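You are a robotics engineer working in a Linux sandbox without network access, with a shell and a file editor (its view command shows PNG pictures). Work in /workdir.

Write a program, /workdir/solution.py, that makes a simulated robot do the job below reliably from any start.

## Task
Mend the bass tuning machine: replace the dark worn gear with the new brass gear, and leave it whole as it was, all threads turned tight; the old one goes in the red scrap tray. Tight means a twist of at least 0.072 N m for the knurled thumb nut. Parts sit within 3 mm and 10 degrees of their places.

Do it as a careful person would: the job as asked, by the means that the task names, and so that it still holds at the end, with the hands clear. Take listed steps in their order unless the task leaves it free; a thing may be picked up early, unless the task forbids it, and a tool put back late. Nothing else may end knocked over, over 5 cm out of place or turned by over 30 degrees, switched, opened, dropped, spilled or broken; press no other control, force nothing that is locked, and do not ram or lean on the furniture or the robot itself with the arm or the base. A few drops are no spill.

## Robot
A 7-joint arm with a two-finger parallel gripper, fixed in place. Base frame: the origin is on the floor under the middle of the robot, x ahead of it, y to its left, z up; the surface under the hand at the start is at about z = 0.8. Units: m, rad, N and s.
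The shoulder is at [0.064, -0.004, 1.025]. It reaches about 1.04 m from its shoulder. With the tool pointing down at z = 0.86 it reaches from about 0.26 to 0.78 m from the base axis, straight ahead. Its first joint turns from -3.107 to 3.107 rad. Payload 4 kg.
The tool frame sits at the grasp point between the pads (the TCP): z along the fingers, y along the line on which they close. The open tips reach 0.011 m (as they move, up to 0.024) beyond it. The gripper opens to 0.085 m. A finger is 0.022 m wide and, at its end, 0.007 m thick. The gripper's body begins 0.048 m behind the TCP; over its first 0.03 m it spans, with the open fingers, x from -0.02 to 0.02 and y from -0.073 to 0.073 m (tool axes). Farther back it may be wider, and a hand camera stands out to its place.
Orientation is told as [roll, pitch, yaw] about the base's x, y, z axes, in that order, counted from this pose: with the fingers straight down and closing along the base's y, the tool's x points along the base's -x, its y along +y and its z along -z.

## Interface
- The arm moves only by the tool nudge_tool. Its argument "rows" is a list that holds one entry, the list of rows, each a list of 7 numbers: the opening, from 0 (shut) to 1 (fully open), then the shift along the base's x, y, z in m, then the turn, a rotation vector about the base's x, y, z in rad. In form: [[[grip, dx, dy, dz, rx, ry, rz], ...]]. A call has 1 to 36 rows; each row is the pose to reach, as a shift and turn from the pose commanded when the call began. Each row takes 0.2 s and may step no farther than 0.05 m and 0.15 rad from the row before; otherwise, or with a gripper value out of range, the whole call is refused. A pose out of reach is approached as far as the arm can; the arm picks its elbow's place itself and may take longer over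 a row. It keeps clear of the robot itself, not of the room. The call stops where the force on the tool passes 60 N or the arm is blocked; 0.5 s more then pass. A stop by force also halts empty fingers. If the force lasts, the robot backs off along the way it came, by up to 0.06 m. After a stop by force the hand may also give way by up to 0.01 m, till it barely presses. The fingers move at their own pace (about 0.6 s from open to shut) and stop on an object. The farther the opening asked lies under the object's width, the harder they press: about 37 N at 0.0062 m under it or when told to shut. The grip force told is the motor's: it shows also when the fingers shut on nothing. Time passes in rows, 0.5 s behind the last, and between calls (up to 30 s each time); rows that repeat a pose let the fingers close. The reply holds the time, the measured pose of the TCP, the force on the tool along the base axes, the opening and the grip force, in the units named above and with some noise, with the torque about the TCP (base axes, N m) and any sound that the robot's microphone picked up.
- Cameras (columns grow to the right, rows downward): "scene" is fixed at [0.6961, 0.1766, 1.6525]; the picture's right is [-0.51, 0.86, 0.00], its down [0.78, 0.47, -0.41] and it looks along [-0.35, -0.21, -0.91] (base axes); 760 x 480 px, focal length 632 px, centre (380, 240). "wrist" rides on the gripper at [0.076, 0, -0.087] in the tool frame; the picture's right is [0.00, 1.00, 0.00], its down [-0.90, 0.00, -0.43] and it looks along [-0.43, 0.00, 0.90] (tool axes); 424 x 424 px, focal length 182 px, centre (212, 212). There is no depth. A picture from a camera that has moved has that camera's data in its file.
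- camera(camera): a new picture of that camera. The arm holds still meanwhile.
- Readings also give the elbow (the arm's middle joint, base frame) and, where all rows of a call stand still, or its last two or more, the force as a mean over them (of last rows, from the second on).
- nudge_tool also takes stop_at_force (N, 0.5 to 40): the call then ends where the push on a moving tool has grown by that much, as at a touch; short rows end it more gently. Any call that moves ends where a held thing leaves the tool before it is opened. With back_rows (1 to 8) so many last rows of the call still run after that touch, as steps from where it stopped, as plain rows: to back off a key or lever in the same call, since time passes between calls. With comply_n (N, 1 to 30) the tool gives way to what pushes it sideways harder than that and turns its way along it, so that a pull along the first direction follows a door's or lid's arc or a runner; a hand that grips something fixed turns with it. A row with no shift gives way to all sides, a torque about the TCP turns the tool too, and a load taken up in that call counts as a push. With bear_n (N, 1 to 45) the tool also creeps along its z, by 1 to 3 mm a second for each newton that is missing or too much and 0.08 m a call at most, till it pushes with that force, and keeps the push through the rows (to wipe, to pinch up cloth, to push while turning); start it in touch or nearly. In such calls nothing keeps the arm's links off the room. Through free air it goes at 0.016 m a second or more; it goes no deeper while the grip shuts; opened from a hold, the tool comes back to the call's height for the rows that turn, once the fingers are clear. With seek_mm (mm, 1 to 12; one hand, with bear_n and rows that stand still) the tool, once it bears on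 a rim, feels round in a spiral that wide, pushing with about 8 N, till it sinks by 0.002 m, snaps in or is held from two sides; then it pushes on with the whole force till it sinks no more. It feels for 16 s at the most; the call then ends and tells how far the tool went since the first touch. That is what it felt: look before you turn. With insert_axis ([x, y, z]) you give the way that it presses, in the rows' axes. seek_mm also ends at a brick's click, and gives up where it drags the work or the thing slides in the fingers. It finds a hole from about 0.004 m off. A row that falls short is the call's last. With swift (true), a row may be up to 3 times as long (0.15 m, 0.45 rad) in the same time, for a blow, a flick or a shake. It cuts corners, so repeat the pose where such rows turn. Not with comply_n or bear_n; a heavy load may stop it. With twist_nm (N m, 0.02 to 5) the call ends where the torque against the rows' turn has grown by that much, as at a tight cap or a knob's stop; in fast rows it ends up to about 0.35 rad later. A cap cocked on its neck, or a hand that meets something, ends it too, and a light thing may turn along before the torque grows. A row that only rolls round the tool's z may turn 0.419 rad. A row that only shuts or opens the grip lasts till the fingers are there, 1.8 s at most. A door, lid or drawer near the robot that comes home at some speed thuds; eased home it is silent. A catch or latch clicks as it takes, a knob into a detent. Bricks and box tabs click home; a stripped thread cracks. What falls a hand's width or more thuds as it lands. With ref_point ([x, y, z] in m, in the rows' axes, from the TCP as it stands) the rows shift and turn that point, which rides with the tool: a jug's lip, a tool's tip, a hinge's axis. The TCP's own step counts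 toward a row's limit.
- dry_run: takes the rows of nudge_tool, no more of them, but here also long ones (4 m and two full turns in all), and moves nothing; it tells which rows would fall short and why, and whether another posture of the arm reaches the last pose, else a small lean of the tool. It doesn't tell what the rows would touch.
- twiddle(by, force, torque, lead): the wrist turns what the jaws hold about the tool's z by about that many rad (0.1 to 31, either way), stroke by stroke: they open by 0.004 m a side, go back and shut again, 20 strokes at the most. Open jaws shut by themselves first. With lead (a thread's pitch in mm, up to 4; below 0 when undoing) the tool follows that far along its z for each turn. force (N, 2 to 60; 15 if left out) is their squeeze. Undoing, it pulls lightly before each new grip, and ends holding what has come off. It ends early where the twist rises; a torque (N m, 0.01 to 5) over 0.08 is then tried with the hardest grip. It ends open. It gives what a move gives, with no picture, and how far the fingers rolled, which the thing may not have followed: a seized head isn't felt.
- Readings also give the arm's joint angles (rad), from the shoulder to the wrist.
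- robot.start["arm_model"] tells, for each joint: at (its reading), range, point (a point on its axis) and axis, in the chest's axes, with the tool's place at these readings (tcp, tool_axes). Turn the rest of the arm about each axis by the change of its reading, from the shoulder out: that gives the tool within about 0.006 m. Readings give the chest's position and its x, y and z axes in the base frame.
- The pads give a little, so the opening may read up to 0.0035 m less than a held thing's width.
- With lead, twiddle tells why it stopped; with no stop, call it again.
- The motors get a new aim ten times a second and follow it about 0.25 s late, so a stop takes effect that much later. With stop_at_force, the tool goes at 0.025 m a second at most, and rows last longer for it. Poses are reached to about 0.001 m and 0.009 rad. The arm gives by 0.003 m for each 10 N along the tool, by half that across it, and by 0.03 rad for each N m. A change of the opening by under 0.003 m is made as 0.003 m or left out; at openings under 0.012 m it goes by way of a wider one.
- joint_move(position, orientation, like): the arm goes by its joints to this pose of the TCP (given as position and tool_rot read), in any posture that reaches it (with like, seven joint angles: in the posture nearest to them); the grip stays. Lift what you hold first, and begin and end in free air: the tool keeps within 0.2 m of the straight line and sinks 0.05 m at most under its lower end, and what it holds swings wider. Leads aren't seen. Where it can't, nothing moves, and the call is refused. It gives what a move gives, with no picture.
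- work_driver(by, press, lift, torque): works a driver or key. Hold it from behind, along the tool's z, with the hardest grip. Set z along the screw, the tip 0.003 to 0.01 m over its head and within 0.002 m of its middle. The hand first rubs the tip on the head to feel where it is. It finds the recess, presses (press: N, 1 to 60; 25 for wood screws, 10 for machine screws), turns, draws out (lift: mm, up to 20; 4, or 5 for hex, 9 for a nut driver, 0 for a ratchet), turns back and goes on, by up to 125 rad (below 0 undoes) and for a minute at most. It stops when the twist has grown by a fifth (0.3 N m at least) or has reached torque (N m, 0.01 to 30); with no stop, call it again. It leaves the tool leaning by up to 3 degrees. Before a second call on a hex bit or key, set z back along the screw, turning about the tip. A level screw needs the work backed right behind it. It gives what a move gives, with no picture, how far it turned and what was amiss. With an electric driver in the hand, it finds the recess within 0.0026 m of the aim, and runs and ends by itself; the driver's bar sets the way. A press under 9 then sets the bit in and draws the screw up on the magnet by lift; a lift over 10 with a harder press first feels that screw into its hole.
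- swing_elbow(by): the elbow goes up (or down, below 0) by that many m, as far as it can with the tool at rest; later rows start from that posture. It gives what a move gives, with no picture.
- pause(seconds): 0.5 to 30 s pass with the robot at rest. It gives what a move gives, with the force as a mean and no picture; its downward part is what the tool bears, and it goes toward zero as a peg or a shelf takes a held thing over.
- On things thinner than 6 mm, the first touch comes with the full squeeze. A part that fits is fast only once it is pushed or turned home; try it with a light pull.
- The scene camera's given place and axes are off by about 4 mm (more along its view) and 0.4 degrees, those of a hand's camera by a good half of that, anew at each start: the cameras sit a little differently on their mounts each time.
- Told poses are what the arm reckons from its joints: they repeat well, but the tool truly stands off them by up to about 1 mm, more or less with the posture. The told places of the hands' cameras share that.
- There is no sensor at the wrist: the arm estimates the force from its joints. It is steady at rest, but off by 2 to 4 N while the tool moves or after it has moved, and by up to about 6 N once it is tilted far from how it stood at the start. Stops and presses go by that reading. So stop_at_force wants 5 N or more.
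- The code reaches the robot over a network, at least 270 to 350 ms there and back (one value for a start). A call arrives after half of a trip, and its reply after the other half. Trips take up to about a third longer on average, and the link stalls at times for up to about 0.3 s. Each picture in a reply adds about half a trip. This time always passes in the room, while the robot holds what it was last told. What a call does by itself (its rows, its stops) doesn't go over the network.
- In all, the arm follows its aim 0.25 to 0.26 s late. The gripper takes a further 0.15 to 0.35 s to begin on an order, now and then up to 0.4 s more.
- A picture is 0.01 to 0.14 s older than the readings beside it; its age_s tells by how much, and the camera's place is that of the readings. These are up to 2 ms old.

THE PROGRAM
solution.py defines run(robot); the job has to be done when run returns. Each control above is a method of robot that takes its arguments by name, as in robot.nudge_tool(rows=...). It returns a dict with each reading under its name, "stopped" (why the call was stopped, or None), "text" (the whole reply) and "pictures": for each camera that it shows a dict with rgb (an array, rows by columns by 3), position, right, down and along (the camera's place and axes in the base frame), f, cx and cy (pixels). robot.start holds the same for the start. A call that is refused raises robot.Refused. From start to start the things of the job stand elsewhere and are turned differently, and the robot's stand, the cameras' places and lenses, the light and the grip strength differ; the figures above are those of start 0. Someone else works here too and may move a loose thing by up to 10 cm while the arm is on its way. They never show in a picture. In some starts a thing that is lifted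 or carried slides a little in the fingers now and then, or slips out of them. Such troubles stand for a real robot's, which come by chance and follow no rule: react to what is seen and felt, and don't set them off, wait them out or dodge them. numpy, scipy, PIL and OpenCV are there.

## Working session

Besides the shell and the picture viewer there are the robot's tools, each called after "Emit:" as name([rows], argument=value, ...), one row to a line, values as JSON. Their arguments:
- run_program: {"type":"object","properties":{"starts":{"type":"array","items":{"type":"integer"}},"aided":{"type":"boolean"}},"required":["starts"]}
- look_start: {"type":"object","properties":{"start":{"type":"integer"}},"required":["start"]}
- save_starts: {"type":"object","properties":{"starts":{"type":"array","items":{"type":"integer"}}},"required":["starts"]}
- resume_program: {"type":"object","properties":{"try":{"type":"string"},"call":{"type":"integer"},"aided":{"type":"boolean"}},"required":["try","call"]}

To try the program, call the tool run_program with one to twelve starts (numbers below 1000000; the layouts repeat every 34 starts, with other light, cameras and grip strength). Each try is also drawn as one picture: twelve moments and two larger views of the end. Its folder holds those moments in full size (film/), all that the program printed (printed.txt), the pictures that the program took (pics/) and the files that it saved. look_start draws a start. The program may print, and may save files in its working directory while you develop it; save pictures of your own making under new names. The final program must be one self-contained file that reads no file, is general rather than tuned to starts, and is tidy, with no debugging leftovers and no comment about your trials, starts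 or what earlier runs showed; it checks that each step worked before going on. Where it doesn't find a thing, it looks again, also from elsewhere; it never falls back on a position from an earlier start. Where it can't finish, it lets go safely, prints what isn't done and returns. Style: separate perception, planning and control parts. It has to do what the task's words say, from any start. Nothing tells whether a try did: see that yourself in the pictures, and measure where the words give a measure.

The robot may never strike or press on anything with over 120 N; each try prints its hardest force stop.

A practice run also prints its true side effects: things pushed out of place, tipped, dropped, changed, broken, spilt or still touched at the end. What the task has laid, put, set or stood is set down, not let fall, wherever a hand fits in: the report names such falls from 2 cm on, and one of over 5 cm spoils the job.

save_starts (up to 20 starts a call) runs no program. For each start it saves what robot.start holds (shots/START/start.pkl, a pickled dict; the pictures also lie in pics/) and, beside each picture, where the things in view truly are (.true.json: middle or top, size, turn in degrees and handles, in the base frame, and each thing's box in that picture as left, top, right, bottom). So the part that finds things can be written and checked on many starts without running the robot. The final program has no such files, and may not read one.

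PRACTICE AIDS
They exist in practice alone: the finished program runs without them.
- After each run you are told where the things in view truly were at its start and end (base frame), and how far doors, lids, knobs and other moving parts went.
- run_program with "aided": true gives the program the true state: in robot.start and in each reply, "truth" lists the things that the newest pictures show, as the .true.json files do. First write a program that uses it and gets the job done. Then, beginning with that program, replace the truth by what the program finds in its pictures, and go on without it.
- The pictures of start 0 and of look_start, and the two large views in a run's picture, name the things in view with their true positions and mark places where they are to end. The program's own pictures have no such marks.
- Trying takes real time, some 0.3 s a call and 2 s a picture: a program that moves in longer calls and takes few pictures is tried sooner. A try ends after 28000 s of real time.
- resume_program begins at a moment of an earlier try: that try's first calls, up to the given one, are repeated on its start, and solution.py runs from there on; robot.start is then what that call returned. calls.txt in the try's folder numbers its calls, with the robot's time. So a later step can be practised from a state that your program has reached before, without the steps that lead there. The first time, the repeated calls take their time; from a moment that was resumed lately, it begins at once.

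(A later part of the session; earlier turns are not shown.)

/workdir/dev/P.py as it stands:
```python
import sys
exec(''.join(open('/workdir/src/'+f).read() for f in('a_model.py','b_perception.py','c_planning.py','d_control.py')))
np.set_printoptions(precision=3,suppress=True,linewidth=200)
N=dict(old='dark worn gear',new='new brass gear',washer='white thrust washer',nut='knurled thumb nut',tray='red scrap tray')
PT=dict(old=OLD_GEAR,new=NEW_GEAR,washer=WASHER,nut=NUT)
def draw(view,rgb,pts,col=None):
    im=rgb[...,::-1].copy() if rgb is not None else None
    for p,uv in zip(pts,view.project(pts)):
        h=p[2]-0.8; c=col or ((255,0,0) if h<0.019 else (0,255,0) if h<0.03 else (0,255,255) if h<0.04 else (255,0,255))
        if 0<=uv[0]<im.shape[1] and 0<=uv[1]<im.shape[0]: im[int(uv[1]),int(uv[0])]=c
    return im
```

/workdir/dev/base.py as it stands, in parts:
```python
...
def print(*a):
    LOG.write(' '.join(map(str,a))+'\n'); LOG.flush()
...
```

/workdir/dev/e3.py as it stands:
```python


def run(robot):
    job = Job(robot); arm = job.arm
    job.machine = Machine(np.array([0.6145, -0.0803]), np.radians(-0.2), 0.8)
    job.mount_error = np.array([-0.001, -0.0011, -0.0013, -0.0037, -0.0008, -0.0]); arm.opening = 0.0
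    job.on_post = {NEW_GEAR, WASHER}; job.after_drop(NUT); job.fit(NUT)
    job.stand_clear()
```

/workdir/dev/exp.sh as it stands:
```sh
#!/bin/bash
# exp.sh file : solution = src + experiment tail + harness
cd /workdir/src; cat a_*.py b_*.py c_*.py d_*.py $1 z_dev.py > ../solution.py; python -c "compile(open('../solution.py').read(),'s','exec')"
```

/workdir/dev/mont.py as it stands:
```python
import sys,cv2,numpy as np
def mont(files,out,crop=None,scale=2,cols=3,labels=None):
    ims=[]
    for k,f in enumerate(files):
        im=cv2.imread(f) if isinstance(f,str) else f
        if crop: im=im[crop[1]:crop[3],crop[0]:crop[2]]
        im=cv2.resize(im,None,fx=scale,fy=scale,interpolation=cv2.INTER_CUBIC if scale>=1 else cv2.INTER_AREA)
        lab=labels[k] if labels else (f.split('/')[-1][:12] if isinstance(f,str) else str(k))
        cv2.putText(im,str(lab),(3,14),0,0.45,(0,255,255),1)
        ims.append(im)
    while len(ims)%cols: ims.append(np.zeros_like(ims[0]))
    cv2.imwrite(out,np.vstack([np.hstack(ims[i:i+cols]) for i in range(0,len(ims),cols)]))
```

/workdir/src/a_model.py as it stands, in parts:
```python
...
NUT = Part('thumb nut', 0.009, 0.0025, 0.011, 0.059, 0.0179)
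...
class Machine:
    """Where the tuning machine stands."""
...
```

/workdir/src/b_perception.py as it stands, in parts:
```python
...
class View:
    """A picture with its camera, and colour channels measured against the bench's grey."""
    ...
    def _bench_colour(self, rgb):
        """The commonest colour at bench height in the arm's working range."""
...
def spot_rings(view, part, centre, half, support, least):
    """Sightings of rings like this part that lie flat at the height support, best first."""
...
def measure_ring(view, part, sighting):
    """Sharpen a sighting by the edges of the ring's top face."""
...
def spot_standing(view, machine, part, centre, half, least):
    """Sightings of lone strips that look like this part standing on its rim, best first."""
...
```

View /workdir/runs/033_start122/film.png

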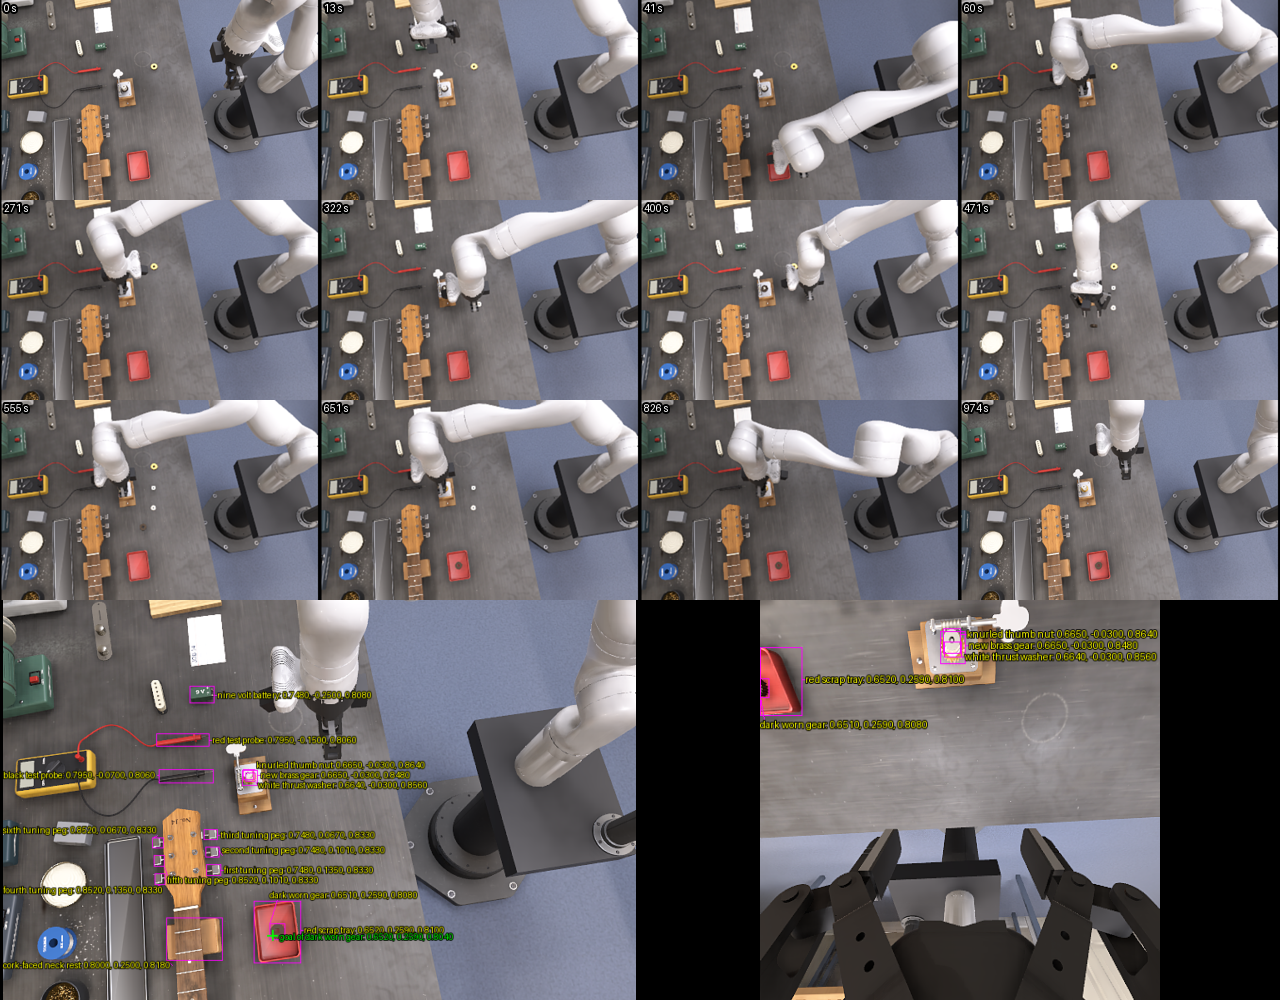

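Emit:
run_program(starts=[124,125,126,127,128,129,130,131,132,133])

```text
start 124: the program ran to its end; ended at 722 s after 167 calls; force stops 0; side effects: none; picture: runs/034_start124/film.png
truly, at the start (base frame, m): new brass gear middle [0.604, -0.167, 0.805], turned -149.0 degrees; knurled thumb nut middle [0.715, -0.13, 0.864], turned -90.0 degrees; dark worn gear middle [0.715, -0.13, 0.848], turned -90.0 degrees; scrap top [0.706, 0.114, 0.804], turned -80.0 degrees
truly, at the end (base frame, m): new brass gear middle [0.715, -0.131, 0.848], turned -92.0 degrees; white thrust washer middle [0.715, -0.131, 0.856], turned -69.0 degrees; knurled thumb nut middle [0.715, -0.13, 0.864], turned -97.0 degrees; dark worn gear middle [0.708, 0.108, 0.808], turned -90.0 degrees; scrap top [0.706, 0.114, 0.804], turned -80.0 degrees; third tuning peg middle [0.798, -0.033, 0.833], turned to -0.0 degrees (shut 0.0, open 360.0); second tuning peg middle [0.798, 0.001, 0.833], turned to -0.0 degrees (shut 0.0, open 360.0); first tuning peg middle [0.798, 0.035, 0.833], turned to -0.0 degrees (shut 0.0, open 360.0); red scrap tray middle [0.706, 0.114, 0.81], turned -80.0 degrees; black test probe middle [0.845, -0.17, 0.806], turned -90.0 degrees; red test probe middle [0.845, -0.25, 0.806], turned -90.0 degrees; nine volt battery middle [0.798, -0.35, 0.808], turned 180.0 degrees; sixth tuning peg middle [0.902, -0.033, 0.833], turned to 0.0 degrees (shut 0.0, open 360.0); fifth tuning peg middle [0.902, 0.001, 0.833], turned to 0.0 degrees (shut 0.0, open 360.0); fourth tuning peg middle [0.902, 0.035, 0.833], turned to 0.0 degrees (shut 0.0, open 360.0); cork-faced neck rest middle [0.85, 0.15, 0.818], turned -90.0 degrees
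truly, parts that move: third tuning peg turns from 0 (shut) to 360 (open) degrees: -0 at the start, -0 to -0 on the way, -0 at the end; second tuning peg turns from 0 (shut) to 360 (open) degrees: -0 at the start, -0 to -0 on the way, -0 at the end; first tuning peg turns from 0 (shut) to 360 (open) degrees: -0 at the start, -0 to -0 on the way, -0 at the end; sixth tuning peg turns from 0 (shut) to 360 (open) degrees: 0 at the start, 0 to 0 on the way, 0 at the end; fifth tuning peg turns from 0 (shut) to 360 (open) degrees: 0 at the start, 0 to 0 on the way, 0 at the end; fourth tuning peg turns from 0 (shut) to 360 (open) degrees: 0 at the start, 0 to 0 on the way, 0 at the end; first string post turns from 0 (shut) to 360 (open) degrees: -0 at the start, -0 to -0 on the way, -0 at the end; sixth string post turns from 0 (shut) to 360 (open) degrees: 0 at the start, 0 to 0 on the way, 0 at the end
Done: the brass gear is in, the nut is tight and the worn gear lies in the tray.

start 125: the program ran to its end; ended at 809 s after 214 calls; force stops 0; side effects: none; picture: runs/034_start125/film.png
truly, at the start (base frame, m): new brass gear middle [0.447, -0.116, 0.805], turned 56.0 degrees; white thrust washer middle [0.565, -0.08, 0.856], turned -90.0 degrees; knurled thumb nut middle [0.565, -0.08, 0.864], turned -90.0 degrees; dark worn gear middle [0.565, -0.08, 0.848], turned -90.0 degrees; scrap top [0.563, 0.074, 0.804], turned -82.0 degrees
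truly, at the end (base frame, m): new brass gear middle [0.565, -0.08, 0.848], turned 90.0 degrees; white thrust washer middle [0.565, -0.08, 0.856], turned -71.0 degrees; knurled thumb nut middle [0.565, -0.08, 0.864], turned -1.0 degrees; dark worn gear middle [0.562, 0.078, 0.808], turned -170.0 degrees; scrap top [0.563, 0.074, 0.804], turned -83.0 degrees; red scrap tray middle [0.563, 0.074, 0.81], turned -83.0 degrees; third tuning peg middle [0.648, 0.017, 0.833], turned to -0.0 degrees (shut 0.0, open 360.0); second tuning peg middle [0.648, 0.051, 0.833], turned to -0.0 degrees (shut 0.0, open 360.0); first tuning peg middle [0.648, 0.085, 0.833], turned to -0.0 degrees (shut 0.0, open 360.0); red test probe middle [0.695, -0.2, 0.806], turned -90.0 degrees; nine volt battery middle [0.648, -0.3, 0.808], turned 180.0 degrees; sixth tuning peg middle [0.752, 0.017, 0.833], turned to 0.0 degrees (shut 0.0, open 360.0); fifth tuning peg middle [0.752, 0.051, 0.833], turned to 0.0 degrees (shut 0.0, open 360.0); fourth tuning peg middle [0.752, 0.085, 0.833], turned to 0.0 degrees (shut 0.0, open 360.0); cork-faced neck rest middle [0.7, 0.2, 0.818], turned -90.0 degrees
truly, parts that move: third tuning peg turns from 0 (shut) to 360 (open) degrees: -0 at the start, -0 to -0 on the way, -0 at the end; second tuning peg turns from 0 (shut) to 360 (open) degrees: -0 at the start, -0 to -0 on the way, -0 at the end; first tuning peg turns from 0 (shut) to 360 (open) degrees: -0 at the start, -0 to -0 on the way, -0 at the end; sixth tuning peg turns from 0 (shut) to 360 (open) degrees: 0 at the start, 0 to 0 on the way, 0 at the end; fifth tuning peg turns from 0 (shut) to 360 (open) degrees: 0 at the start, 0 to 0 on the way, 0 at the end; fourth tuning peg turns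 from 0 (shut) to 360 (open) degrees: 0 at the start, 0 to 0 on the way, 0 at the end; third string post turns from 0 (shut) to 360 (open) degrees: -0 at the start, -0 to -0 on the way, -0 at the end; sixth string post turns from 0 (shut) to 360 (open) degrees: 0 at the start, 0 to 0 on the way, 0 at the end
The worn gear got away; finding it again.
The brass gear got away; finding it again.
Done: the brass gear is in, the nut is tight and the worn gear lies in the tray.

start 126: the program ran to its end; ended at 716 s after 167 calls; force stops 0; side effects: none; picture: runs/034_start126/film.png
truly, at the start (base frame, m): new brass gear middle [0.466, -0.092, 0.805], turned 56.0 degrees; white thrust washer middle [0.565, -0.08, 0.856], turned -90.0 degrees; knurled thumb nut middle [0.565, -0.08, 0.864], turned -90.0 degrees; dark worn gear middle [0.565, -0.08, 0.848], turned -90.0 degrees; scrap top [0.571, 0.067, 0.804], turned -79.0 degrees; red scrap tray middle [0.571, 0.067, 0.81], turned -79.0 degrees; first tuning peg middle [0.648, 0.085, 0.833], turned to -0.0 degrees (shut 0.0, open 360.0); second tuning peg middle [0.648, 0.051, 0.833], turned to -0.0 degrees (shut 0.0, open 360.0); third tuning peg middle [0.648, 0.017, 0.833], turned to -0.0 degrees (shut 0.0, open 360.0); cork-faced neck rest middle [0.7, 0.2, 0.818], turned -90.0 degrees; fourth tuning peg middle [0.752, 0.085, 0.833], turned to 0.0 degrees (shut 0.0, open 360.0); fifth tuning peg middle [0.752, 0.051, 0.833], turned to 0.0 degrees (shut 0.0, open 360.0); sixth tuning peg middle [0.752, 0.017, 0.833], turned to 0.0 degrees (shut 0.0, open 360.0)
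truly, at the end (base frame, m): new brass gear middle [0.565, -0.08, 0.848], turned 87.0 degrees; white thrust washer middle [0.565, -0.08, 0.856], turned -70.0 degrees; knurled thumb nut middle [0.565, -0.08, 0.864], turned -106.0 degrees; dark worn gear middle [0.571, 0.073, 0.808], turned -90.0 degrees; scrap top [0.571, 0.067, 0.804], turned -79.0 degrees; red scrap tray middle [0.571, 0.067, 0.81], turned -79.0 degrees; third tuning peg middle [0.648, 0.017, 0.833], turned to -0.0 degrees (shut 0.0, open 360.0); second tuning peg middle [0.648, 0.051, 0.833], turned to -0.0 degrees (shut 0.0, open 360.0); first tuning peg middle [0.648, 0.085, 0.833], turned to -0.0 degrees (shut 0.0, open 360.0); black test probe middle [0.695, -0.12, 0.806], turned -90.0 degrees; red test probe middle [0.695, -0.2, 0.806], turned -90.0 degrees; nine volt battery middle [0.648, -0.3, 0.808], turned 180.0 degrees; sixth tuning peg middle [0.752, 0.017, 0.833], turned to 0.0 degrees (shut 0.0, open 360.0); fifth tuning peg middle [0.752, 0.051, 0.833], turned to 0.0 degrees (shut 0.0, open 360.0); fourth tuning peg middle [0.752, 0.085, 0.833], turned to 0.0 degrees (shut 0.0, open 360.0); cork-faced neck rest middle [0.7, 0.2, 0.818], turned -90.0 degrees
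truly, parts that move: first tuning peg turns from 0 (shut) to 360 (open) degrees: -0 at the start, -0 to -0 on the way, -0 at the end; second tuning peg turns from 0 (shut) to 360 (open) degrees: -0 at the start, -0 to -0 on the way, -0 at the end; third tuning peg turns from 0 (shut) to 360 (open) degrees: -0 at the start, -0 to -0 on the way, -0 at the end; fourth tuning peg turns from 0 (shut) to 360 (open) degrees: 0 at the start, 0 to 0 on the way, 0 at the end; fifth tuning peg turns from 0 (shut) to 360 (open) degrees: 0 at the start, 0 to 0 on the way, 0 at the end; sixth tuning peg turns from 0 (shut) to 360 (open) degrees: 0 at the start, 0 to 0 on the way, 0 at the end; third string post turns from 0 (shut) to 360 (open) degrees: -0 at the start, -0 to -0 on the way, -0 at the end; sixth string post turns from 0 (shut) to 360 (open) degrees: 0 at the start, 0 to 0 on the way, 0 at the end
Done: the brass gear is in, the nut is tight and the worn gear lies in the tray.

start 127: the program ran to its end; ended at 714 s after 169 calls; force stops 0; side effects: none; picture: runs/034_start127/film.png
truly, at the start (base frame, m): new brass gear middle [0.652, -0.192, 0.805], turned 82.0 degrees; white thrust washer middle [0.615, -0.03, 0.856], turned -90.0 degrees; knurled thumb nut middle [0.615, -0.03, 0.864], turned -90.0 degrees; dark worn gear middle [0.615, -0.03, 0.848], turned -90.0 degrees; scrap top [0.675, 0.104, 0.804], turned -86.0 degrees; third tuning peg middle [0.698, 0.067, 0.833], turned to -0.0 degrees (shut 0.0, open 360.0); second tuning peg middle [0.698, 0.101, 0.833], turned to -0.0 degrees (shut 0.0, open 360.0); red scrap tray middle [0.675, 0.104, 0.81], turned -86.0 degrees; first tuning peg middle [0.698, 0.135,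 0.833], turned to -0.0 degrees (shut 0.0, open 360.0); black test probe middle [0.745, -0.07, 0.806], turned -90.0 degrees; sixth tuning peg middle [0.802, 0.067, 0.833], turned to 0.0 degrees (shut 0.0, open 360.0); red test probe middle [0.745, -0.15, 0.806], turned -90.0 degrees
truly, at the end (base frame, m): new brass gear middle [0.615, -0.03, 0.848], turned 87.0 degrees; white thrust washer middle [0.615, -0.03, 0.856], turned -114.0 degrees; knurled thumb nut middle [0.615, -0.03, 0.864], turned 69.0 degrees; dark worn gear middle [0.665, 0.099, 0.808], turned -90.0 degrees; scrap top [0.675, 0.104, 0.804], turned -86.0 degrees; third tuning peg middle [0.698, 0.067, 0.833], turned to -0.0 degrees (shut 0.0, open 360.0); second tuning peg middle [0.698, 0.101, 0.833], turned to -0.0 degrees (shut 0.0, open 360.0); red scrap tray middle [0.675, 0.104, 0.81], turned -86.0 degrees; first tuning peg middle [0.698, 0.135, 0.833], turned to -0.0 degrees (shut 0.0, open 360.0); black test probe middle [0.745, -0.07, 0.806], turned -90.0 degrees; red test probe middle [0.745, -0.15, 0.806], turned -90.0 degrees; nine volt battery middle [0.698, -0.25, 0.808], turned 180.0 degrees; sixth tuning peg middle [0.802, 0.067, 0.833], turned to 0.0 degrees (shut 0.0, open 360.0); fifth tuning peg middle [0.802, 0.101, 0.833], turned to 0.0 degrees (shut 0.0, open 360.0); fourth tuning peg middle [0.802, 0.135, 0.833], turned to 0.0 degrees (shut 0.0, open 360.0); cork-faced neck rest middle [0.75, 0.25, 0.818], turned -90.0 degrees
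truly, parts that move: third tuning peg turns from 0 (shut) to 360 (open) degrees: -0 at the start, -0 to -0 on the way, -0 at the end; second tuning peg turns from 0 (shut) to 360 (open) degrees: -0 at the start, -0 to -0 on the way, -0 at the end; first tuning peg turns from 0 (shut) to 360 (open) degrees: -0 at the start, -0 to -0 on the way, -0 at the end; sixth tuning peg turns from 0 (shut) to 360 (open) degrees: 0 at the start, 0 to 0 on the way, 0 at the end; fifth tuning peg turns from 0 (shut) to 360 (open) degrees: 0 at the start, 0 to 0 on the way, 0 at the end; fourth tuning peg turns from 0 (shut) to 360 (open) degrees: 0 at the start, 0 to 0 on the way, 0 at the end; third string post turns from 0 (shut) to 360 (open) degrees: -0 at the start, -0 to -0 on the way, -0 at the end; sixth string post turns from 0 (shut) to 360 (open) degrees: 0 at the start, 0 to 0 on the way, 0 at the end
Done: the brass gear is in, the nut is tight and the worn gear lies in the tray.

start 128: the program ran to its end; ended at 715 s after 166 calls; force stops 0; side effects: none; picture: runs/034_start128/film.png
truly, at the start (base frame, m): new brass gear middle [0.357, 0.49, 0.805], turned -131.0 degrees; knurled thumb nut middle [0.18, 0.565, 0.864], turned 0.0 degrees; dark worn gear middle [0.18, 0.565, 0.848], turned 0.0 degrees; scrap top [0.033, 0.647, 0.804], turned 20.0 degrees; first tuning peg middle [0.015, 0.648, 0.833], turned to -0.0 degrees (shut 0.0, open 360.0); second tuning peg middle [0.049, 0.648, 0.833], turned to -0.0 degrees (shut 0.0, open 360.0); third tuning peg middle [0.083, 0.648, 0.833], turned to -0.0 degrees (shut 0.0, open 360.0); red scrap tray middle [0.033, 0.647, 0.81], turned 20.0 degrees
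truly, at the end (base frame, m): new brass gear middle [0.18, 0.565, 0.848], turned -90.0 degrees; white thrust washer middle [0.18, 0.565, 0.856], turned 25.0 degrees; knurled thumb nut middle [0.18, 0.565, 0.864], turned 123.0 degrees; dark worn gear middle [0.01, 0.619, 0.808], turned 13.0 degrees; scrap top [0.033, 0.647, 0.804], turned 20.0 degrees; third tuning peg middle [0.083, 0.648, 0.833], turned to -0.0 degrees (shut 0.0, open 360.0); second tuning peg middle [0.049, 0.648, 0.833], turned to -0.0 degrees (shut 0.0, open 360.0); first tuning peg middle [0.015, 0.648, 0.833], turned to -0.0 degrees (shut 0.0, open 360.0); red scrap tray middle [0.033, 0.647, 0.81], turned 20.0 degrees; black test probe middle [0.22, 0.695, 0.806], turned 0.0 degrees; red test probe middle [0.3, 0.695, 0.806], turned 0.0 degrees; nine volt battery middle [0.4, 0.648, 0.808], turned -90.0 degrees; sixth tuning peg middle [0.083, 0.752, 0.833], turned to 0.0 degrees (shut 0.0, open 360.0); fifth tuning peg middle [0.049, 0.752, 0.833], turned to 0.0 degrees (shut 0.0, open 360.0); fourth tuning peg middle [0.015, 0.752, 0.833], turned to 0.0 degrees (shut 0.0, open 360.0); cork-faced neck rest middle [-0.1, 0.7, 0.818], turned 0.0 degrees
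truly, parts that move: first tuning peg turns from 0 (shut) to 360 (open) degrees: -0 at the start, -0 to -0 on the way, -0 at the end; second tuning peg turns from 0 (shut) to 360 (open) degrees: -0 at the start, -0 to -0 on the way, -0 at the end; third tuning peg turns from 0 (shut) to 360 (open) degrees: -0 at the start, -0 to -0 on the way, -0 at the end; sixth tuning peg turns from 0 (shut) to 360 (open) degrees: 0 at the start, 0 to 0 on the way, 0 at the end; fifth tuning peg turns from 0 (shut) to 360 (open) degrees: 0 at the start, 0 to 0 on the way, 0 at the end; fourth tuning peg turns from 0 (shut) to 360 (open) degrees: 0 at the start, 0 to 0 on the way, 0 at the end; first string post turns from 0 (shut) to 360 (open) degrees: -0 at the start, -0 to -0 on the way, -0 at the end; sixth string post turns from 0 (shut) to 360 (open) degrees: 0 at the start, 0 to 0 on the way, 0 at the end
Done: the brass gear is in, the nut is tight and the worn gear lies in the tray.

start 129: the program ran to its end; ended at 351 s after 72 calls; force stops 0; side effects: none; picture: runs/034_start129/film.png
truly, at the start (base frame, m): new brass gear middle [0.602, -0.083, 0.805], turned -114.0 degrees; knurled thumb nut middle [0.715, -0.08, 0.864], turned -90.0 degrees; dark worn gear middle [0.715, -0.08, 0.848], turned -90.0 degrees; scrap top [0.745, 0.114, 0.804], turned -84.0 degrees
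truly, at the end (base frame, m): new brass gear middle [0.602, -0.083, 0.805], turned -114.0 degrees; white thrust washer middle [0.715, -0.08, 0.856], turned -89.0 degrees; knurled thumb nut middle [0.605, -0.083, 0.814], turned -68.0 degrees; dark worn gear middle [0.715, -0.08, 0.849], turned -90.0 degrees; scrap top [0.745, 0.114, 0.804], turned -84.0 degrees; third tuning peg middle [0.798, 0.017, 0.833], turned to -0.0 degrees (shut 0.0, open 360.0); second tuning peg middle [0.798, 0.051, 0.833], turned to -0.0 degrees (shut 0.0, open 360.0); red scrap tray middle [0.745, 0.114, 0.81], turned -84.0 degrees; first tuning peg middle [0.798, 0.085, 0.833], turned to -0.0 degrees (shut 0.0, open 360.0); black test probe middle [0.845, -0.12, 0.806], turned -90.0 degrees; red test probe middle [0.845, -0.2, 0.806], turned -90.0 degrees; nine volt battery middle [0.798, -0.3, 0.808], turned -180.0 degrees; sixth tuning peg middle [0.902, 0.017, 0.833], turned to 0.0 degrees (shut 0.0, open 360.0); fifth tuning peg middle [0.902, 0.051, 0.833], turned to 0.0 degrees (shut 0.0, open 360.0); fourth tuning peg middle [0.902, 0.085, 0.833], turned to 0.0 degrees (shut 0.0, open 360.0); cork-faced neck rest middle [0.85, 0.2, 0.818], turned -90.0 degrees
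truly, parts that move: third tuning peg turns from 0 (shut) to 360 (open) degrees: -0 at the start, -0 to -0 on the way, -0 at the end; second tuning peg turns from 0 (shut) to 360 (open) degrees: -0 at the start, -0 to -0 on the way, -0 at the end; first tuning peg turns from 0 (shut) to 360 (open) degrees: -0 at the start, -0 to -0 on the way, -0 at the end; sixth tuning peg turns from 0 (shut) to 360 (open) degrees: 0 at the start, 0 to 0 on the way, 0 at the end; fifth tuning peg turns from 0 (shut) to 360 (open) degrees: 0 at the start, 0 to 0 on the way, 0 at the end; fourth tuning peg turns from 0 (shut) to 360 (open) degrees: 0 at the start, 0 to 0 on the way, 0 at the end; third string post turns from 0 (shut) to 360 (open) degrees: -0 at the start, -0 to -0 on the way, -0 at the end; sixth string post turns from 0 (shut) to 360 (open) degrees: 0 at the start, 0 to 0 on the way, 0 at the end
The thumb nut got away; finding it again.
Stopped: the thumb nut is nowhere to be seen.
Not done: take off the thumb nut; take off the washer; put the worn gear in the scrap tray; fit the brass gear; fit the washer; fit the thumb nut and turn it tight.

start 130: the program ran to its end; ended at 709 s after 168 calls; force stops 0; side effects: none; picture: runs/034_start130/film.png
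truly, at the start (base frame, m): new brass gear middle [0.614, -0.23, 0.805], turned 179.0 degrees; white thrust washer middle [0.615, -0.08, 0.856], turned -90.0 degrees; knurled thumb nut middle [0.615, -0.08, 0.864], turned -90.0 degrees; dark worn gear middle [0.615, -0.08, 0.848], turned -90.0 degrees; scrap top [0.647, 0.057, 0.804], turned -77.0 degrees; nine volt battery middle [0.698, -0.3, 0.808], turned -180.0 degrees; white index card middle [0.68, -0.44, 0.8], turned -90.0 degrees; red test probe middle [0.745, -0.2, 0.806], turned -90.0 degrees; black test probe middle [0.745, -0.12, 0.806], turned -90.0 degrees
truly, at the end (base frame, m): new brass gear middle [0.615, -0.08, 0.848], turned 178.0 degrees; white thrust washer middle [0.615, -0.08, 0.856], turned -72.0 degrees; knurled thumb nut middle [0.615, -0.08, 0.864], turned -97.0 degrees; dark worn gear middle [0.647, 0.06, 0.808], turned -89.0 degrees; scrap top [0.647, 0.057, 0.804], turned -77.0 degrees; red scrap tray middle [0.647, 0.057, 0.81], turned -77.0 degrees; third tuning peg middle [0.698, 0.017, 0.833], turned to -0.0 degrees (shut 0.0, open 360.0); second tuning peg middle [0.698, 0.051, 0.833], turned to -0.0 degrees (shut 0.0, open 360.0); first tuning peg middle [0.698, 0.085, 0.833], turned to -0.0 degrees (shut 0.0, open 360.0); first string post middle [0.729, 0.085, 0.857], turned to -0.0 degrees (shut 0.0, open 360.0); black test probe middle [0.745, -0.12, 0.806], turned -90.0 degrees; red test probe middle [0.745, -0.2, 0.806], turned -90.0 degrees; fourth string post middle [0.771, 0.085, 0.857], turned to 0.0 degrees (shut 0.0, open 360.0); sixth tuning peg middle [0.802, 0.017, 0.833], turned to 0.0 degrees (shut 0.0, open 360.0); fifth tuning peg middle [0.802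, 0.051, 0.833], turned to 0.0 degrees (shut 0.0, open 360.0); fourth tuning peg middle [0.802, 0.085, 0.833], turned to 0.0 degrees (shut 0.0, open 360.0)
truly, parts that move: third tuning peg turns from 0 (shut) to 360 (open) degrees: -0 at the start, -0 to -0 on the way, -0 at the end; second tuning peg turns from 0 (shut) to 360 (open) degrees: -0 at the start, -0 to -0 on the way, -0 at the end; first string post turns from 0 (shut) to 360 (open) degrees: -0 at the start, -0 to -0 on the way, -0 at the end; first tuning peg turns from 0 (shut) to 360 (open) degrees: -0 at the start, -0 to -0 on the way, -0 at the end; sixth tuning peg turns from 0 (shut) to 360 (open) degrees: 0 at the start, 0 to 0 on the way, 0 at the end; fourth string post turns from 0 (shut) to 360 (open) degrees: 0 at the start, 0 to 0 on the way, 0 at the end; fifth tuning peg turns from 0 (shut) to 360 (open) degrees: 0 at the start, 0 to 0 on the way, 0 at the end; fourth tuning peg turns from 0 (shut) to 360 (open) degrees: 0 at the start, 0 to 0 on the way, 0 at the end
Done: the brass gear is in, the nut is tight and the worn gear lies in the tray.

start 131: the program ran to its end; ended at 782 s after 213 calls; force stops 0; side effects: none; picture: runs/034_start131/film.png
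truly, at the start (base frame, m): new brass gear middle [0.604, -0.204, 0.805], turned -38.0 degrees; knurled thumb nut middle [0.615, -0.03, 0.864], turned -90.0 degrees; dark worn gear middle [0.615, -0.03, 0.848], turned -90.0 degrees; scrap top [0.632, 0.264, 0.804], turned -122.0 degrees
truly, at the end (base frame, m): new brass gear middle [0.615, -0.03, 0.848], turned -2.0 degrees; white thrust washer middle [0.615, -0.03, 0.856], turned -100.0 degrees; knurled thumb nut middle [0.615, -0.03, 0.864], turned 12.0 degrees; dark worn gear middle [0.626, 0.253, 0.808], turned -90.0 degrees; scrap top [0.632, 0.264, 0.804], turned -122.0 degrees; third tuning peg middle [0.698, 0.067, 0.833], turned to -0.0 degrees (shut 0.0, open 360.0); second tuning peg middle [0.698, 0.101, 0.833], turned to -0.0 degrees (shut 0.0, open 360.0); first tuning peg middle [0.698, 0.135, 0.833], turned to -0.0 degrees (shut 0.0, open 360.0); black test probe middle [0.745, -0.07, 0.806], turned -90.0 degrees; red test probe middle [0.745, -0.15, 0.806], turned -90.0 degrees; nine volt battery middle [0.698, -0.25, 0.808], turned 180.0 degrees; sixth tuning peg middle [0.802, 0.067, 0.833], turned to 0.0 degrees (shut 0.0, open 360.0); red scrap tray middle [0.632, 0.264, 0.81], turned -122.0 degrees; fifth tuning peg middle [0.802, 0.101, 0.833], turned to 0.0 degrees (shut 0.0, open 360.0); fourth tuning peg middle [0.802, 0.135, 0.833], turned to 0.0 degrees (shut 0.0, open 360.0); cork-faced neck rest middle [0.75, 0.25, 0.818], turned -90.0 degrees
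truly, parts that move: third tuning peg turns from 0 (shut) to 360 (open) degrees: -0 at the start, -0 to -0 on the way, -0 at the end; second tuning peg turns from 0 (shut) to 360 (open) degrees: -0 at the start, -0 to -0 on the way, -0 at the end; first tuning peg turns from 0 (shut) to 360 (open) degrees: -0 at the start, -0 to -0 on the way, -0 at the end; sixth tuning peg turns from 0 (shut) to 360 (open) degrees: 0 at the start, 0 to 0 on the way, 0 at the end; fifth tuning peg turns from 0 (shut) to 360 (open) degrees: 0 at the start, 0 to 0 on the way, 0 at the end; fourth tuning peg turns from 0 (shut) to 360 (open) degrees: 0 at the start, 0 to 0 on the way, 0 at the end; multimeter dial turns from 0 (shut) to 90 (open) degrees: 0 at the start, 0 to 0 on the way, 0 at the end; third string post turns from 0 (shut) to 360 (open) degrees: -0 at the start, -0 to -0 on the way, -0 at the end
The thumb nut got away; finding it again.
Done: the brass gear is in, the nut is tight and the worn gear lies in the tray.

start 132: the program ran to its end; ended at 707 s after 166 calls; force stops 0; side effects: none; picture: runs/034_start132/film.png
truly, at the start (base frame, m): new brass gear middle [0.642, -0.36, 0.805], turned 156.0 degrees; white thrust washer middle [0.665, -0.13, 0.856], turned -90.0 degrees; knurled thumb nut middle [0.665, -0.13, 0.864], turned -90.0 degrees; dark worn gear middle [0.665, -0.13, 0.848], turned -90.0 degrees; scrap top [0.532, -0.098, 0.804], turned 59.0 degrees; red scrap tray middle [0.532, -0.098, 0.81], turned 59.0 degrees; third tuning peg middle [0.748, -0.033, 0.833], turned to -0.0 degrees (shut 0.0, open 360.0); second tuning peg middle [0.748, 0.001, 0.833], turned to -0.0 degrees (shut 0.0, open 360.0);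 first tuning peg middle [0.748, 0.035, 0.833], turned to -0.0 degrees (shut 0.0, open 360.0); black test probe middle [0.795, -0.17, 0.806], turned -90.0 degrees
truly, at the end (base frame, m): new brass gear middle [0.665, -0.13, 0.848], turned 179.0 degrees; white thrust washer middle [0.665, -0.13, 0.856], turned -98.0 degrees; knurled thumb nut middle [0.665, -0.13, 0.864], turned -80.0 degrees; dark worn gear middle [0.536, -0.094, 0.808], turned -90.0 degrees; scrap top [0.532, -0.098, 0.804], turned 59.0 degrees; red scrap tray middle [0.532, -0.098, 0.81], turned 59.0 degrees; third tuning peg middle [0.748, -0.033, 0.833], turned to -0.0 degrees (shut 0.0, open 360.0); second tuning peg middle [0.748, 0.001, 0.833], turned to -0.0 degrees (shut 0.0, open 360.0); first tuning peg middle [0.748, 0.035, 0.833], turned to -0.0 degrees (shut 0.0, open 360.0); black test probe middle [0.795, -0.17, 0.806], turned -90.0 degrees; red test probe middle [0.795, -0.25, 0.806], turned -90.0 degrees; nine volt battery middle [0.748, -0.35, 0.808], turned 180.0 degrees; sixth tuning peg middle [0.852, -0.033, 0.833], turned to 0.0 degrees (shut 0.0, open 360.0); fifth tuning peg middle [0.852, 0.001, 0.833], turned to 0.0 degrees (shut 0.0, open 360.0); fourth tuning peg middle [0.852, 0.035, 0.833], turned to 0.0 degrees (shut 0.0, open 360.0); cork-faced neck rest middle [0.8, 0.15, 0.818], turned -90.0 degrees
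truly, parts that move: third tuning peg turns from 0 (shut) to 360 (open) degrees: -0 at the start, -0 to -0 on the way, -0 at the end; second tuning peg turns from 0 (shut) to 360 (open) degrees: -0 at the start, -0 to -0 on the way, -0 at the end; first tuning peg turns from 0 (shut) to 360 (open) degrees: -0 at the start, -0 to -0 on the way, -0 at the end; sixth tuning peg turns from 0 (shut) to 360 (open) degrees: 0 at the start, 0 to 0 on the way, 0 at the end; fifth tuning peg turns from 0 (shut) to 360 (open) degrees: 0 at the start, 0 to 0 on the way, 0 at the end; fourth tuning peg turns from 0 (shut) to 360 (open) degrees: 0 at the start, 0 to 0 on the way, 0 at the end; third string post turns from 0 (shut) to 360 (open) degrees: -0 at the start, -0 to -0 on the way, -0 at the end; first string post turns from 0 (shut) to 360 (open) degrees: -0 at the start, -0 to -0 on the way, -0 at the end
Done: the brass gear is in, the nut is tight and the worn gear lies in the tray.

start 133: the program ran to its end; ended at 552 s after 192 calls; force stops 0; side effects: none; picture: runs/034_start133/film.png
truly, at the start (base frame, m): new brass gear middle [0.469, -0.403, 0.805], turned -171.0 degrees; white thrust washer middle [0.615, -0.18, 0.856], turned -90.0 degrees; knurled thumb nut middle [0.615, -0.18, 0.864], turned -90.0 degrees; dark worn gear middle [0.615, -0.18, 0.848], turned -90.0 degrees; scrap top [0.685, -0.025, 0.804], turned -57.0 degrees; first tuning peg middle [0.698, -0.015, 0.833], turned to -0.0 degrees (shut 0.0, open 360.0); second tuning peg middle [0.698, -0.049, 0.833], turned to -0.0 degrees (shut 0.0, open 360.0); red scrap tray middle [0.685, -0.025, 0.81], turned -57.0 degrees; third tuning peg middle [0.698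, -0.083, 0.833], turned to -0.0 degrees (shut 0.0, open 360.0); cork-faced neck rest middle [0.75, 0.1, 0.818], turned -90.0 degrees
truly, at the end (base frame, m): new brass gear middle [0.615, -0.18, 0.849], turned 177.0 degrees; white thrust washer middle [0.615, -0.181, 0.856], turned -75.0 degrees; knurled thumb nut middle [0.499, -0.176, 0.808], turned -2.0 degrees; dark worn gear middle [0.663, -0.014, 0.808], turned -89.0 degrees; scrap top [0.685, -0.025, 0.804], turned -57.0 degrees; third tuning peg middle [0.698, -0.083, 0.833], turned to -0.0 degrees (shut 0.0, open 360.0); second tuning peg middle [0.698, -0.049, 0.833], turned to -0.0 degrees (shut 0.0, open 360.0); first tuning peg middle [0.698, -0.015, 0.833], turned to -0.0 degrees (shut 0.0, open 360.0); red scrap tray middle [0.685, -0.025, 0.81], turned -57.0 degrees; black test probe middle [0.745, -0.22, 0.806], turned -90.0 degrees; red test probe middle [0.745, -0.3, 0.806], turned -90.0 degrees; nine volt battery middle [0.698, -0.4, 0.808], turned 180.0 degrees; sixth tuning peg middle [0.802, -0.083, 0.833], turned to 0.0 degrees (shut 0.0, open 360.0); fifth tuning peg middle [0.802, -0.049, 0.833], turned to 0.0 degrees (shut 0.0, open 360.0); fourth tuning peg middle [0.802, -0.015, 0.833], turned to 0.0 degrees (shut 0.0, open 360.0); cork-faced neck rest middle [0.75, 0.1, 0.818], turned -90.0 degrees
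truly, parts that move: first tuning peg turns from 0 (shut) to 360 (open) degrees: -0 at the start, -0 to -0 on the way, -0 at the end; second tuning peg turns from 0 (shut) to 360 (open) degrees: -0 at the start, -0 to -0 on the way, -0 at the end; third tuning peg turns from 0 (shut) to 360 (open) degrees: -0 at the start, -0 to -0 on the way, -0 at the end; sixth tuning peg turns from 0 (shut) to 360 (open) degrees: 0 at the start, 0 to 0 on the way, 0 at the end; fifth tuning peg turns from 0 (shut) to 360 (open) degrees: 0 at the start, 0 to 0 on the way, 0 at the end; fourth tuning peg turns from 0 (shut) to 360 (open) degrees: 0 at the start, 0 to 0 on the way, 0 at the end; second string post turns from 0 (shut) to 360 (open) degrees: -0 at the start, -0 to -0 on the way, -0 at the end; first string post turns from 0 (shut) to 360 (open) degrees: -0 at the start, -0 to -0 on the way, -0 at the end
Stopped: the thumb nut is nowhere to be seen.
Not done: fit the thumb nut and turn it tight.
```

```bash
cd /workdir/dev; cat > pv.py <<'EOF'
import sys,glob,json,cv2,numpy as np
from mont import mont
run,xy=sys.argv[1],np.array(eval(sys.argv[2])); names=sys.argv[3].split(',') if len(sys.argv)>3 else None
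ims=[];lab=[]
for f in sorted(glob.glob(f'/workdir/runs/{run}/pics/*_wrist.png')):
    n=f.split('/')[-1][:3]
    if names and n not in names: continue
    j=json.load(open(f[:-4]+'.json')); a=cv2.imread(f)
    l=(xy-np.array(j['position']))@np.array([j['right'],j['down'],j['along']]).T
    u,v=j['cx']+j['f']*l[0]/l[2],j['cy']+j['f']*l[1]/l[2]
    if not(l[2]>0 and 10<u<414 and 10<v<414): continue
    ims.append(cv2.resize(cv2.getRectSubPix(a,(70,70),(u,v)),(175,175),interpolation=cv2.INTER_CUBIC)); lab.append(n)
mont(ims,'/workdir/view/a.png',scale=1,cols=min(8,len(ims)),labels=lab)
EOF
cat /workdir/runs/034_start133/pics/003_scene.json | head -c 400; echo; python pv.py 034_start133 '[0.499,-0.176,0.808]'; cp ../view/a.png ../view/b.png; python pv.py 034_start129 '[0.603,-0.083,0.812]'
```

```text
{"position": [0.5237, -0.2032, 1.7661], "right": [0.5159, 0.8566, 0.0], "down": [0.8542, -0.5145, -0.0747], "along": [-0.064, 0.0386, -0.9972], "f": 659.4, "cx": 380.0, "cy": 240.0, "age_s": 0.041}
```

View /workdir/view/b.png

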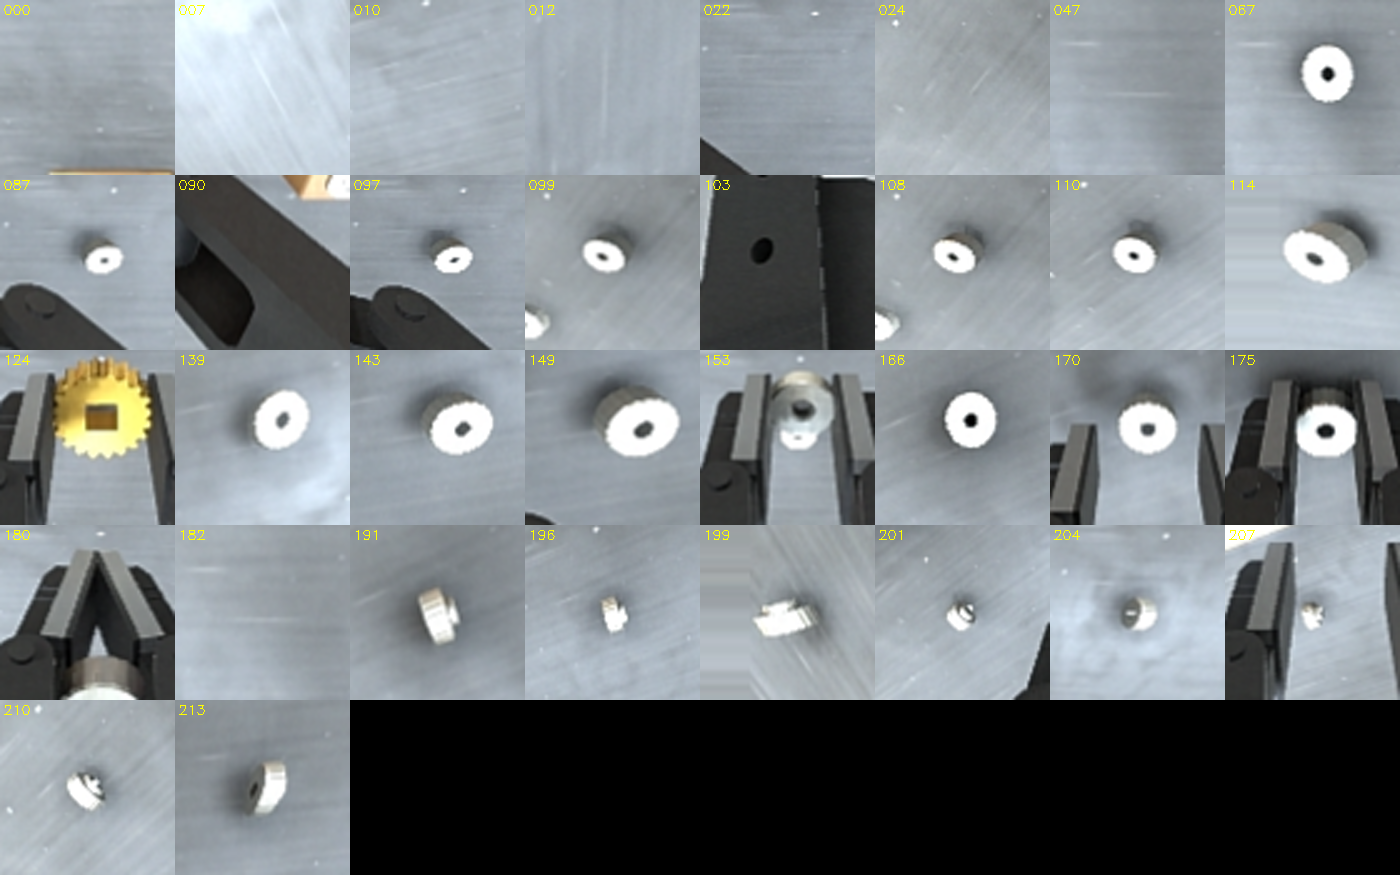

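View /workdir/view/a.png

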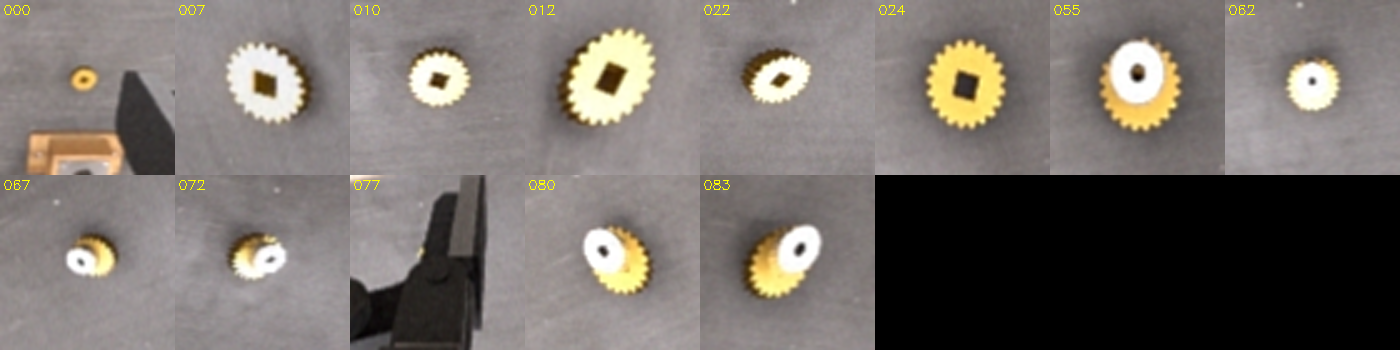

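```bash
cd /workdir/dev; python - <<'EOF'
import cv2
from mont import mont
N=['175','180','182','191']
mont([cv2.imread(f'/workdir/runs/034_start133/pics/{n}_wrist.png')[120:330,110:320] for n in N],'/workdir/view/a.png',scale=1.6,cols=4,labels=N)
EOF
awk '$1>=140' ../runs/034_start133/calls.txt | awk '{printf "%s:%s ", $1, substr($4,1,3)}'; echo; awk '$1>=28' ../runs/034_start129/calls.txt | awk '{printf "%s:%s ", $1, substr($4,1,3)}'; cat res.sh
```

```text
140:nud 141:nud 142:nud 143:nud 144:cam 145:nud 146:nud 147:nud 148:cam 149:nud 150:nud 151:nud 152:nud 153:cam 154:nud 155:nud 156:nud 157:cam 158:nud 159:cam 160:nud 161:nud 162:nud 163:nud 164:nud 165:nud 166:nud 167:nud 168:cam 169:cam 170:nud 171:cam 172:nud 173:cam 174:cam 175:nud 176:cam 177:nud 178:cam 179:cam 180:nud 181:cam 182:cam 183:nud 184:cam 185:cam 186:nud 187:cam 188:cam 189:nud 190:cam 191:cam 192:nud 
28:twi 29:nud 30:twi 31:nud 32:nud 33:nud 34:pau 35:nud 36:nud 37:nud 38:nud 39:nud 40:nud 41:nud 42:cam 43:cam 44:nud 45:cam 46:nud 47:cam 48:nud 49:cam 50:cam 51:nud 52:cam 53:nud 54:cam 55:cam 56:nud 57:cam 58:nud 59:cam 60:cam 61:nud 62:cam 63:nud 64:cam 65:cam 66:nud 67:cam 68:cam 69:nud 70:cam 71:cam 72:nud #!/bin/bash
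# res.sh run 'python state' : build an experiment that resumes with the run's machine
python - "$1" "$2" <<'P'
import sys,re
l=[l for l in open(f'/workdir/runs/{sys.argv[1]}/log.txt') if 'measure_machine' in l][-1]
x=[float(a) for a in re.findall(r'-?\d+\.\d*(?:e-?\d+)?',l)]
open('/workdir/dev/e3.py','w').write(f'''

def run(robot):
    job = Job(robot); arm = job.arm
    job.machine = Machine(np.array({x[:2]}), np.radians({x[2]}), {x[3]})
    job.mount_error = np.array({x[4:10]}); arm.opening = 0.0
    {sys.argv[2]}
    job.stand_clear()
''')
P
/workdir/dev/exp.sh ../dev/e3.py; cat /workdir/dev/e3.py
```

View /workdir/view/a.png

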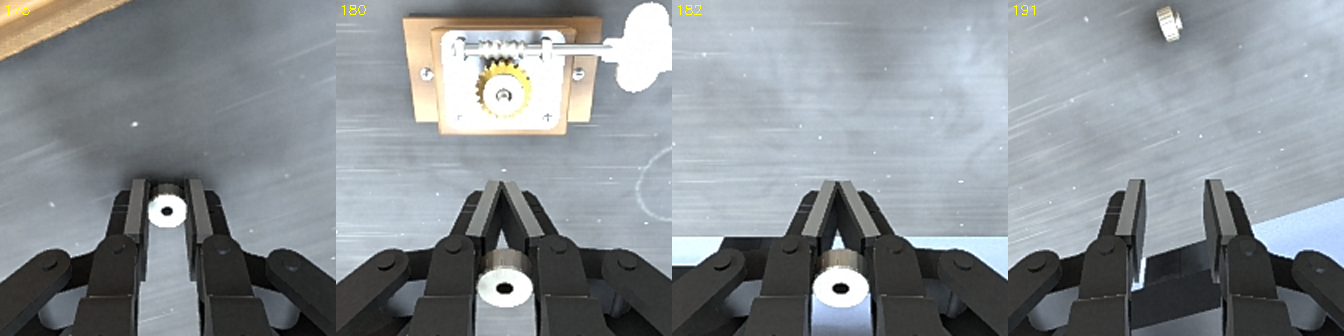

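```bash
cd /workdir/dev; cat > t16.py <<'EOF'
import json,cv2
from P import *
def load(run,n):
    f=f'/workdir/runs/{run}/pics/{n}_wrist'; j=json.load(open(f+'.json')); j['rgb']=cv2.imread(f+'.png')[...,::-1].copy(); return j
for n in ('055','062','080','083'):
    p=load('034_start129',n); v=View(p,np.zeros(6),True)
    rgb=p['rgb'].astype(np.float32); blue=np.log(((rgb+6)/(v._bench_colour(rgb)+6)).min(-1))
    for name,ch in (('light',v.light),('min',blue)):
        v.light=ch
        S=spot_rings(v,NUT,np.array([0.602,-0.083]),0.018,0.809,0.1)
        print(n,name,[(s.xy,round(float(s.score),2),measure_ring(v,NUT,s).xy*1000) for s in S[:2]])
p=load('034_start133','191'); v=View(p,np.zeros(6),True)
print(spot_standing(v,Machine(np.array([0.615,-0.18]),0.0,0.8),NUT,np.array([0.5,-0.176]),0.11,0.5))
EOF
python t16.py
```

```text
055 light [(array([ 0.607, -0.084]), 0.79, array([606.   , -83.925]))]
055 min [(array([ 0.606, -0.084]), 1.0, array([605.886, -83.964])), (array([ 0.585, -0.067]), 0.11, array([585.174, -66.085]))]
062 light [(array([ 0.607, -0.083]), 0.46, array([606.548, -83.504]))]
062 min [(array([ 0.606, -0.083]), 0.67, array([606.34 , -83.676]))]
080 light [(array([ 0.605, -0.084]), 0.73, array([605.391, -84.75 ]))]
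080 min [(array([ 0.605, -0.085]), 1.0, array([605.418, -84.744]))]
083 light [(array([ 0.605, -0.083]), 0.81, array([605.822, -82.443]))]
083 min [(array([ 0.606, -0.082]), 1.0, array([605.855, -82.455]))]
[Sighting(xy=array([ 0.497, -0.176]), support=0.8, score=np.float64(0.9758971731296111), turn=np.float64(-1.504518862482407), lie=<Lie.ON_RIM: 2>)]
```

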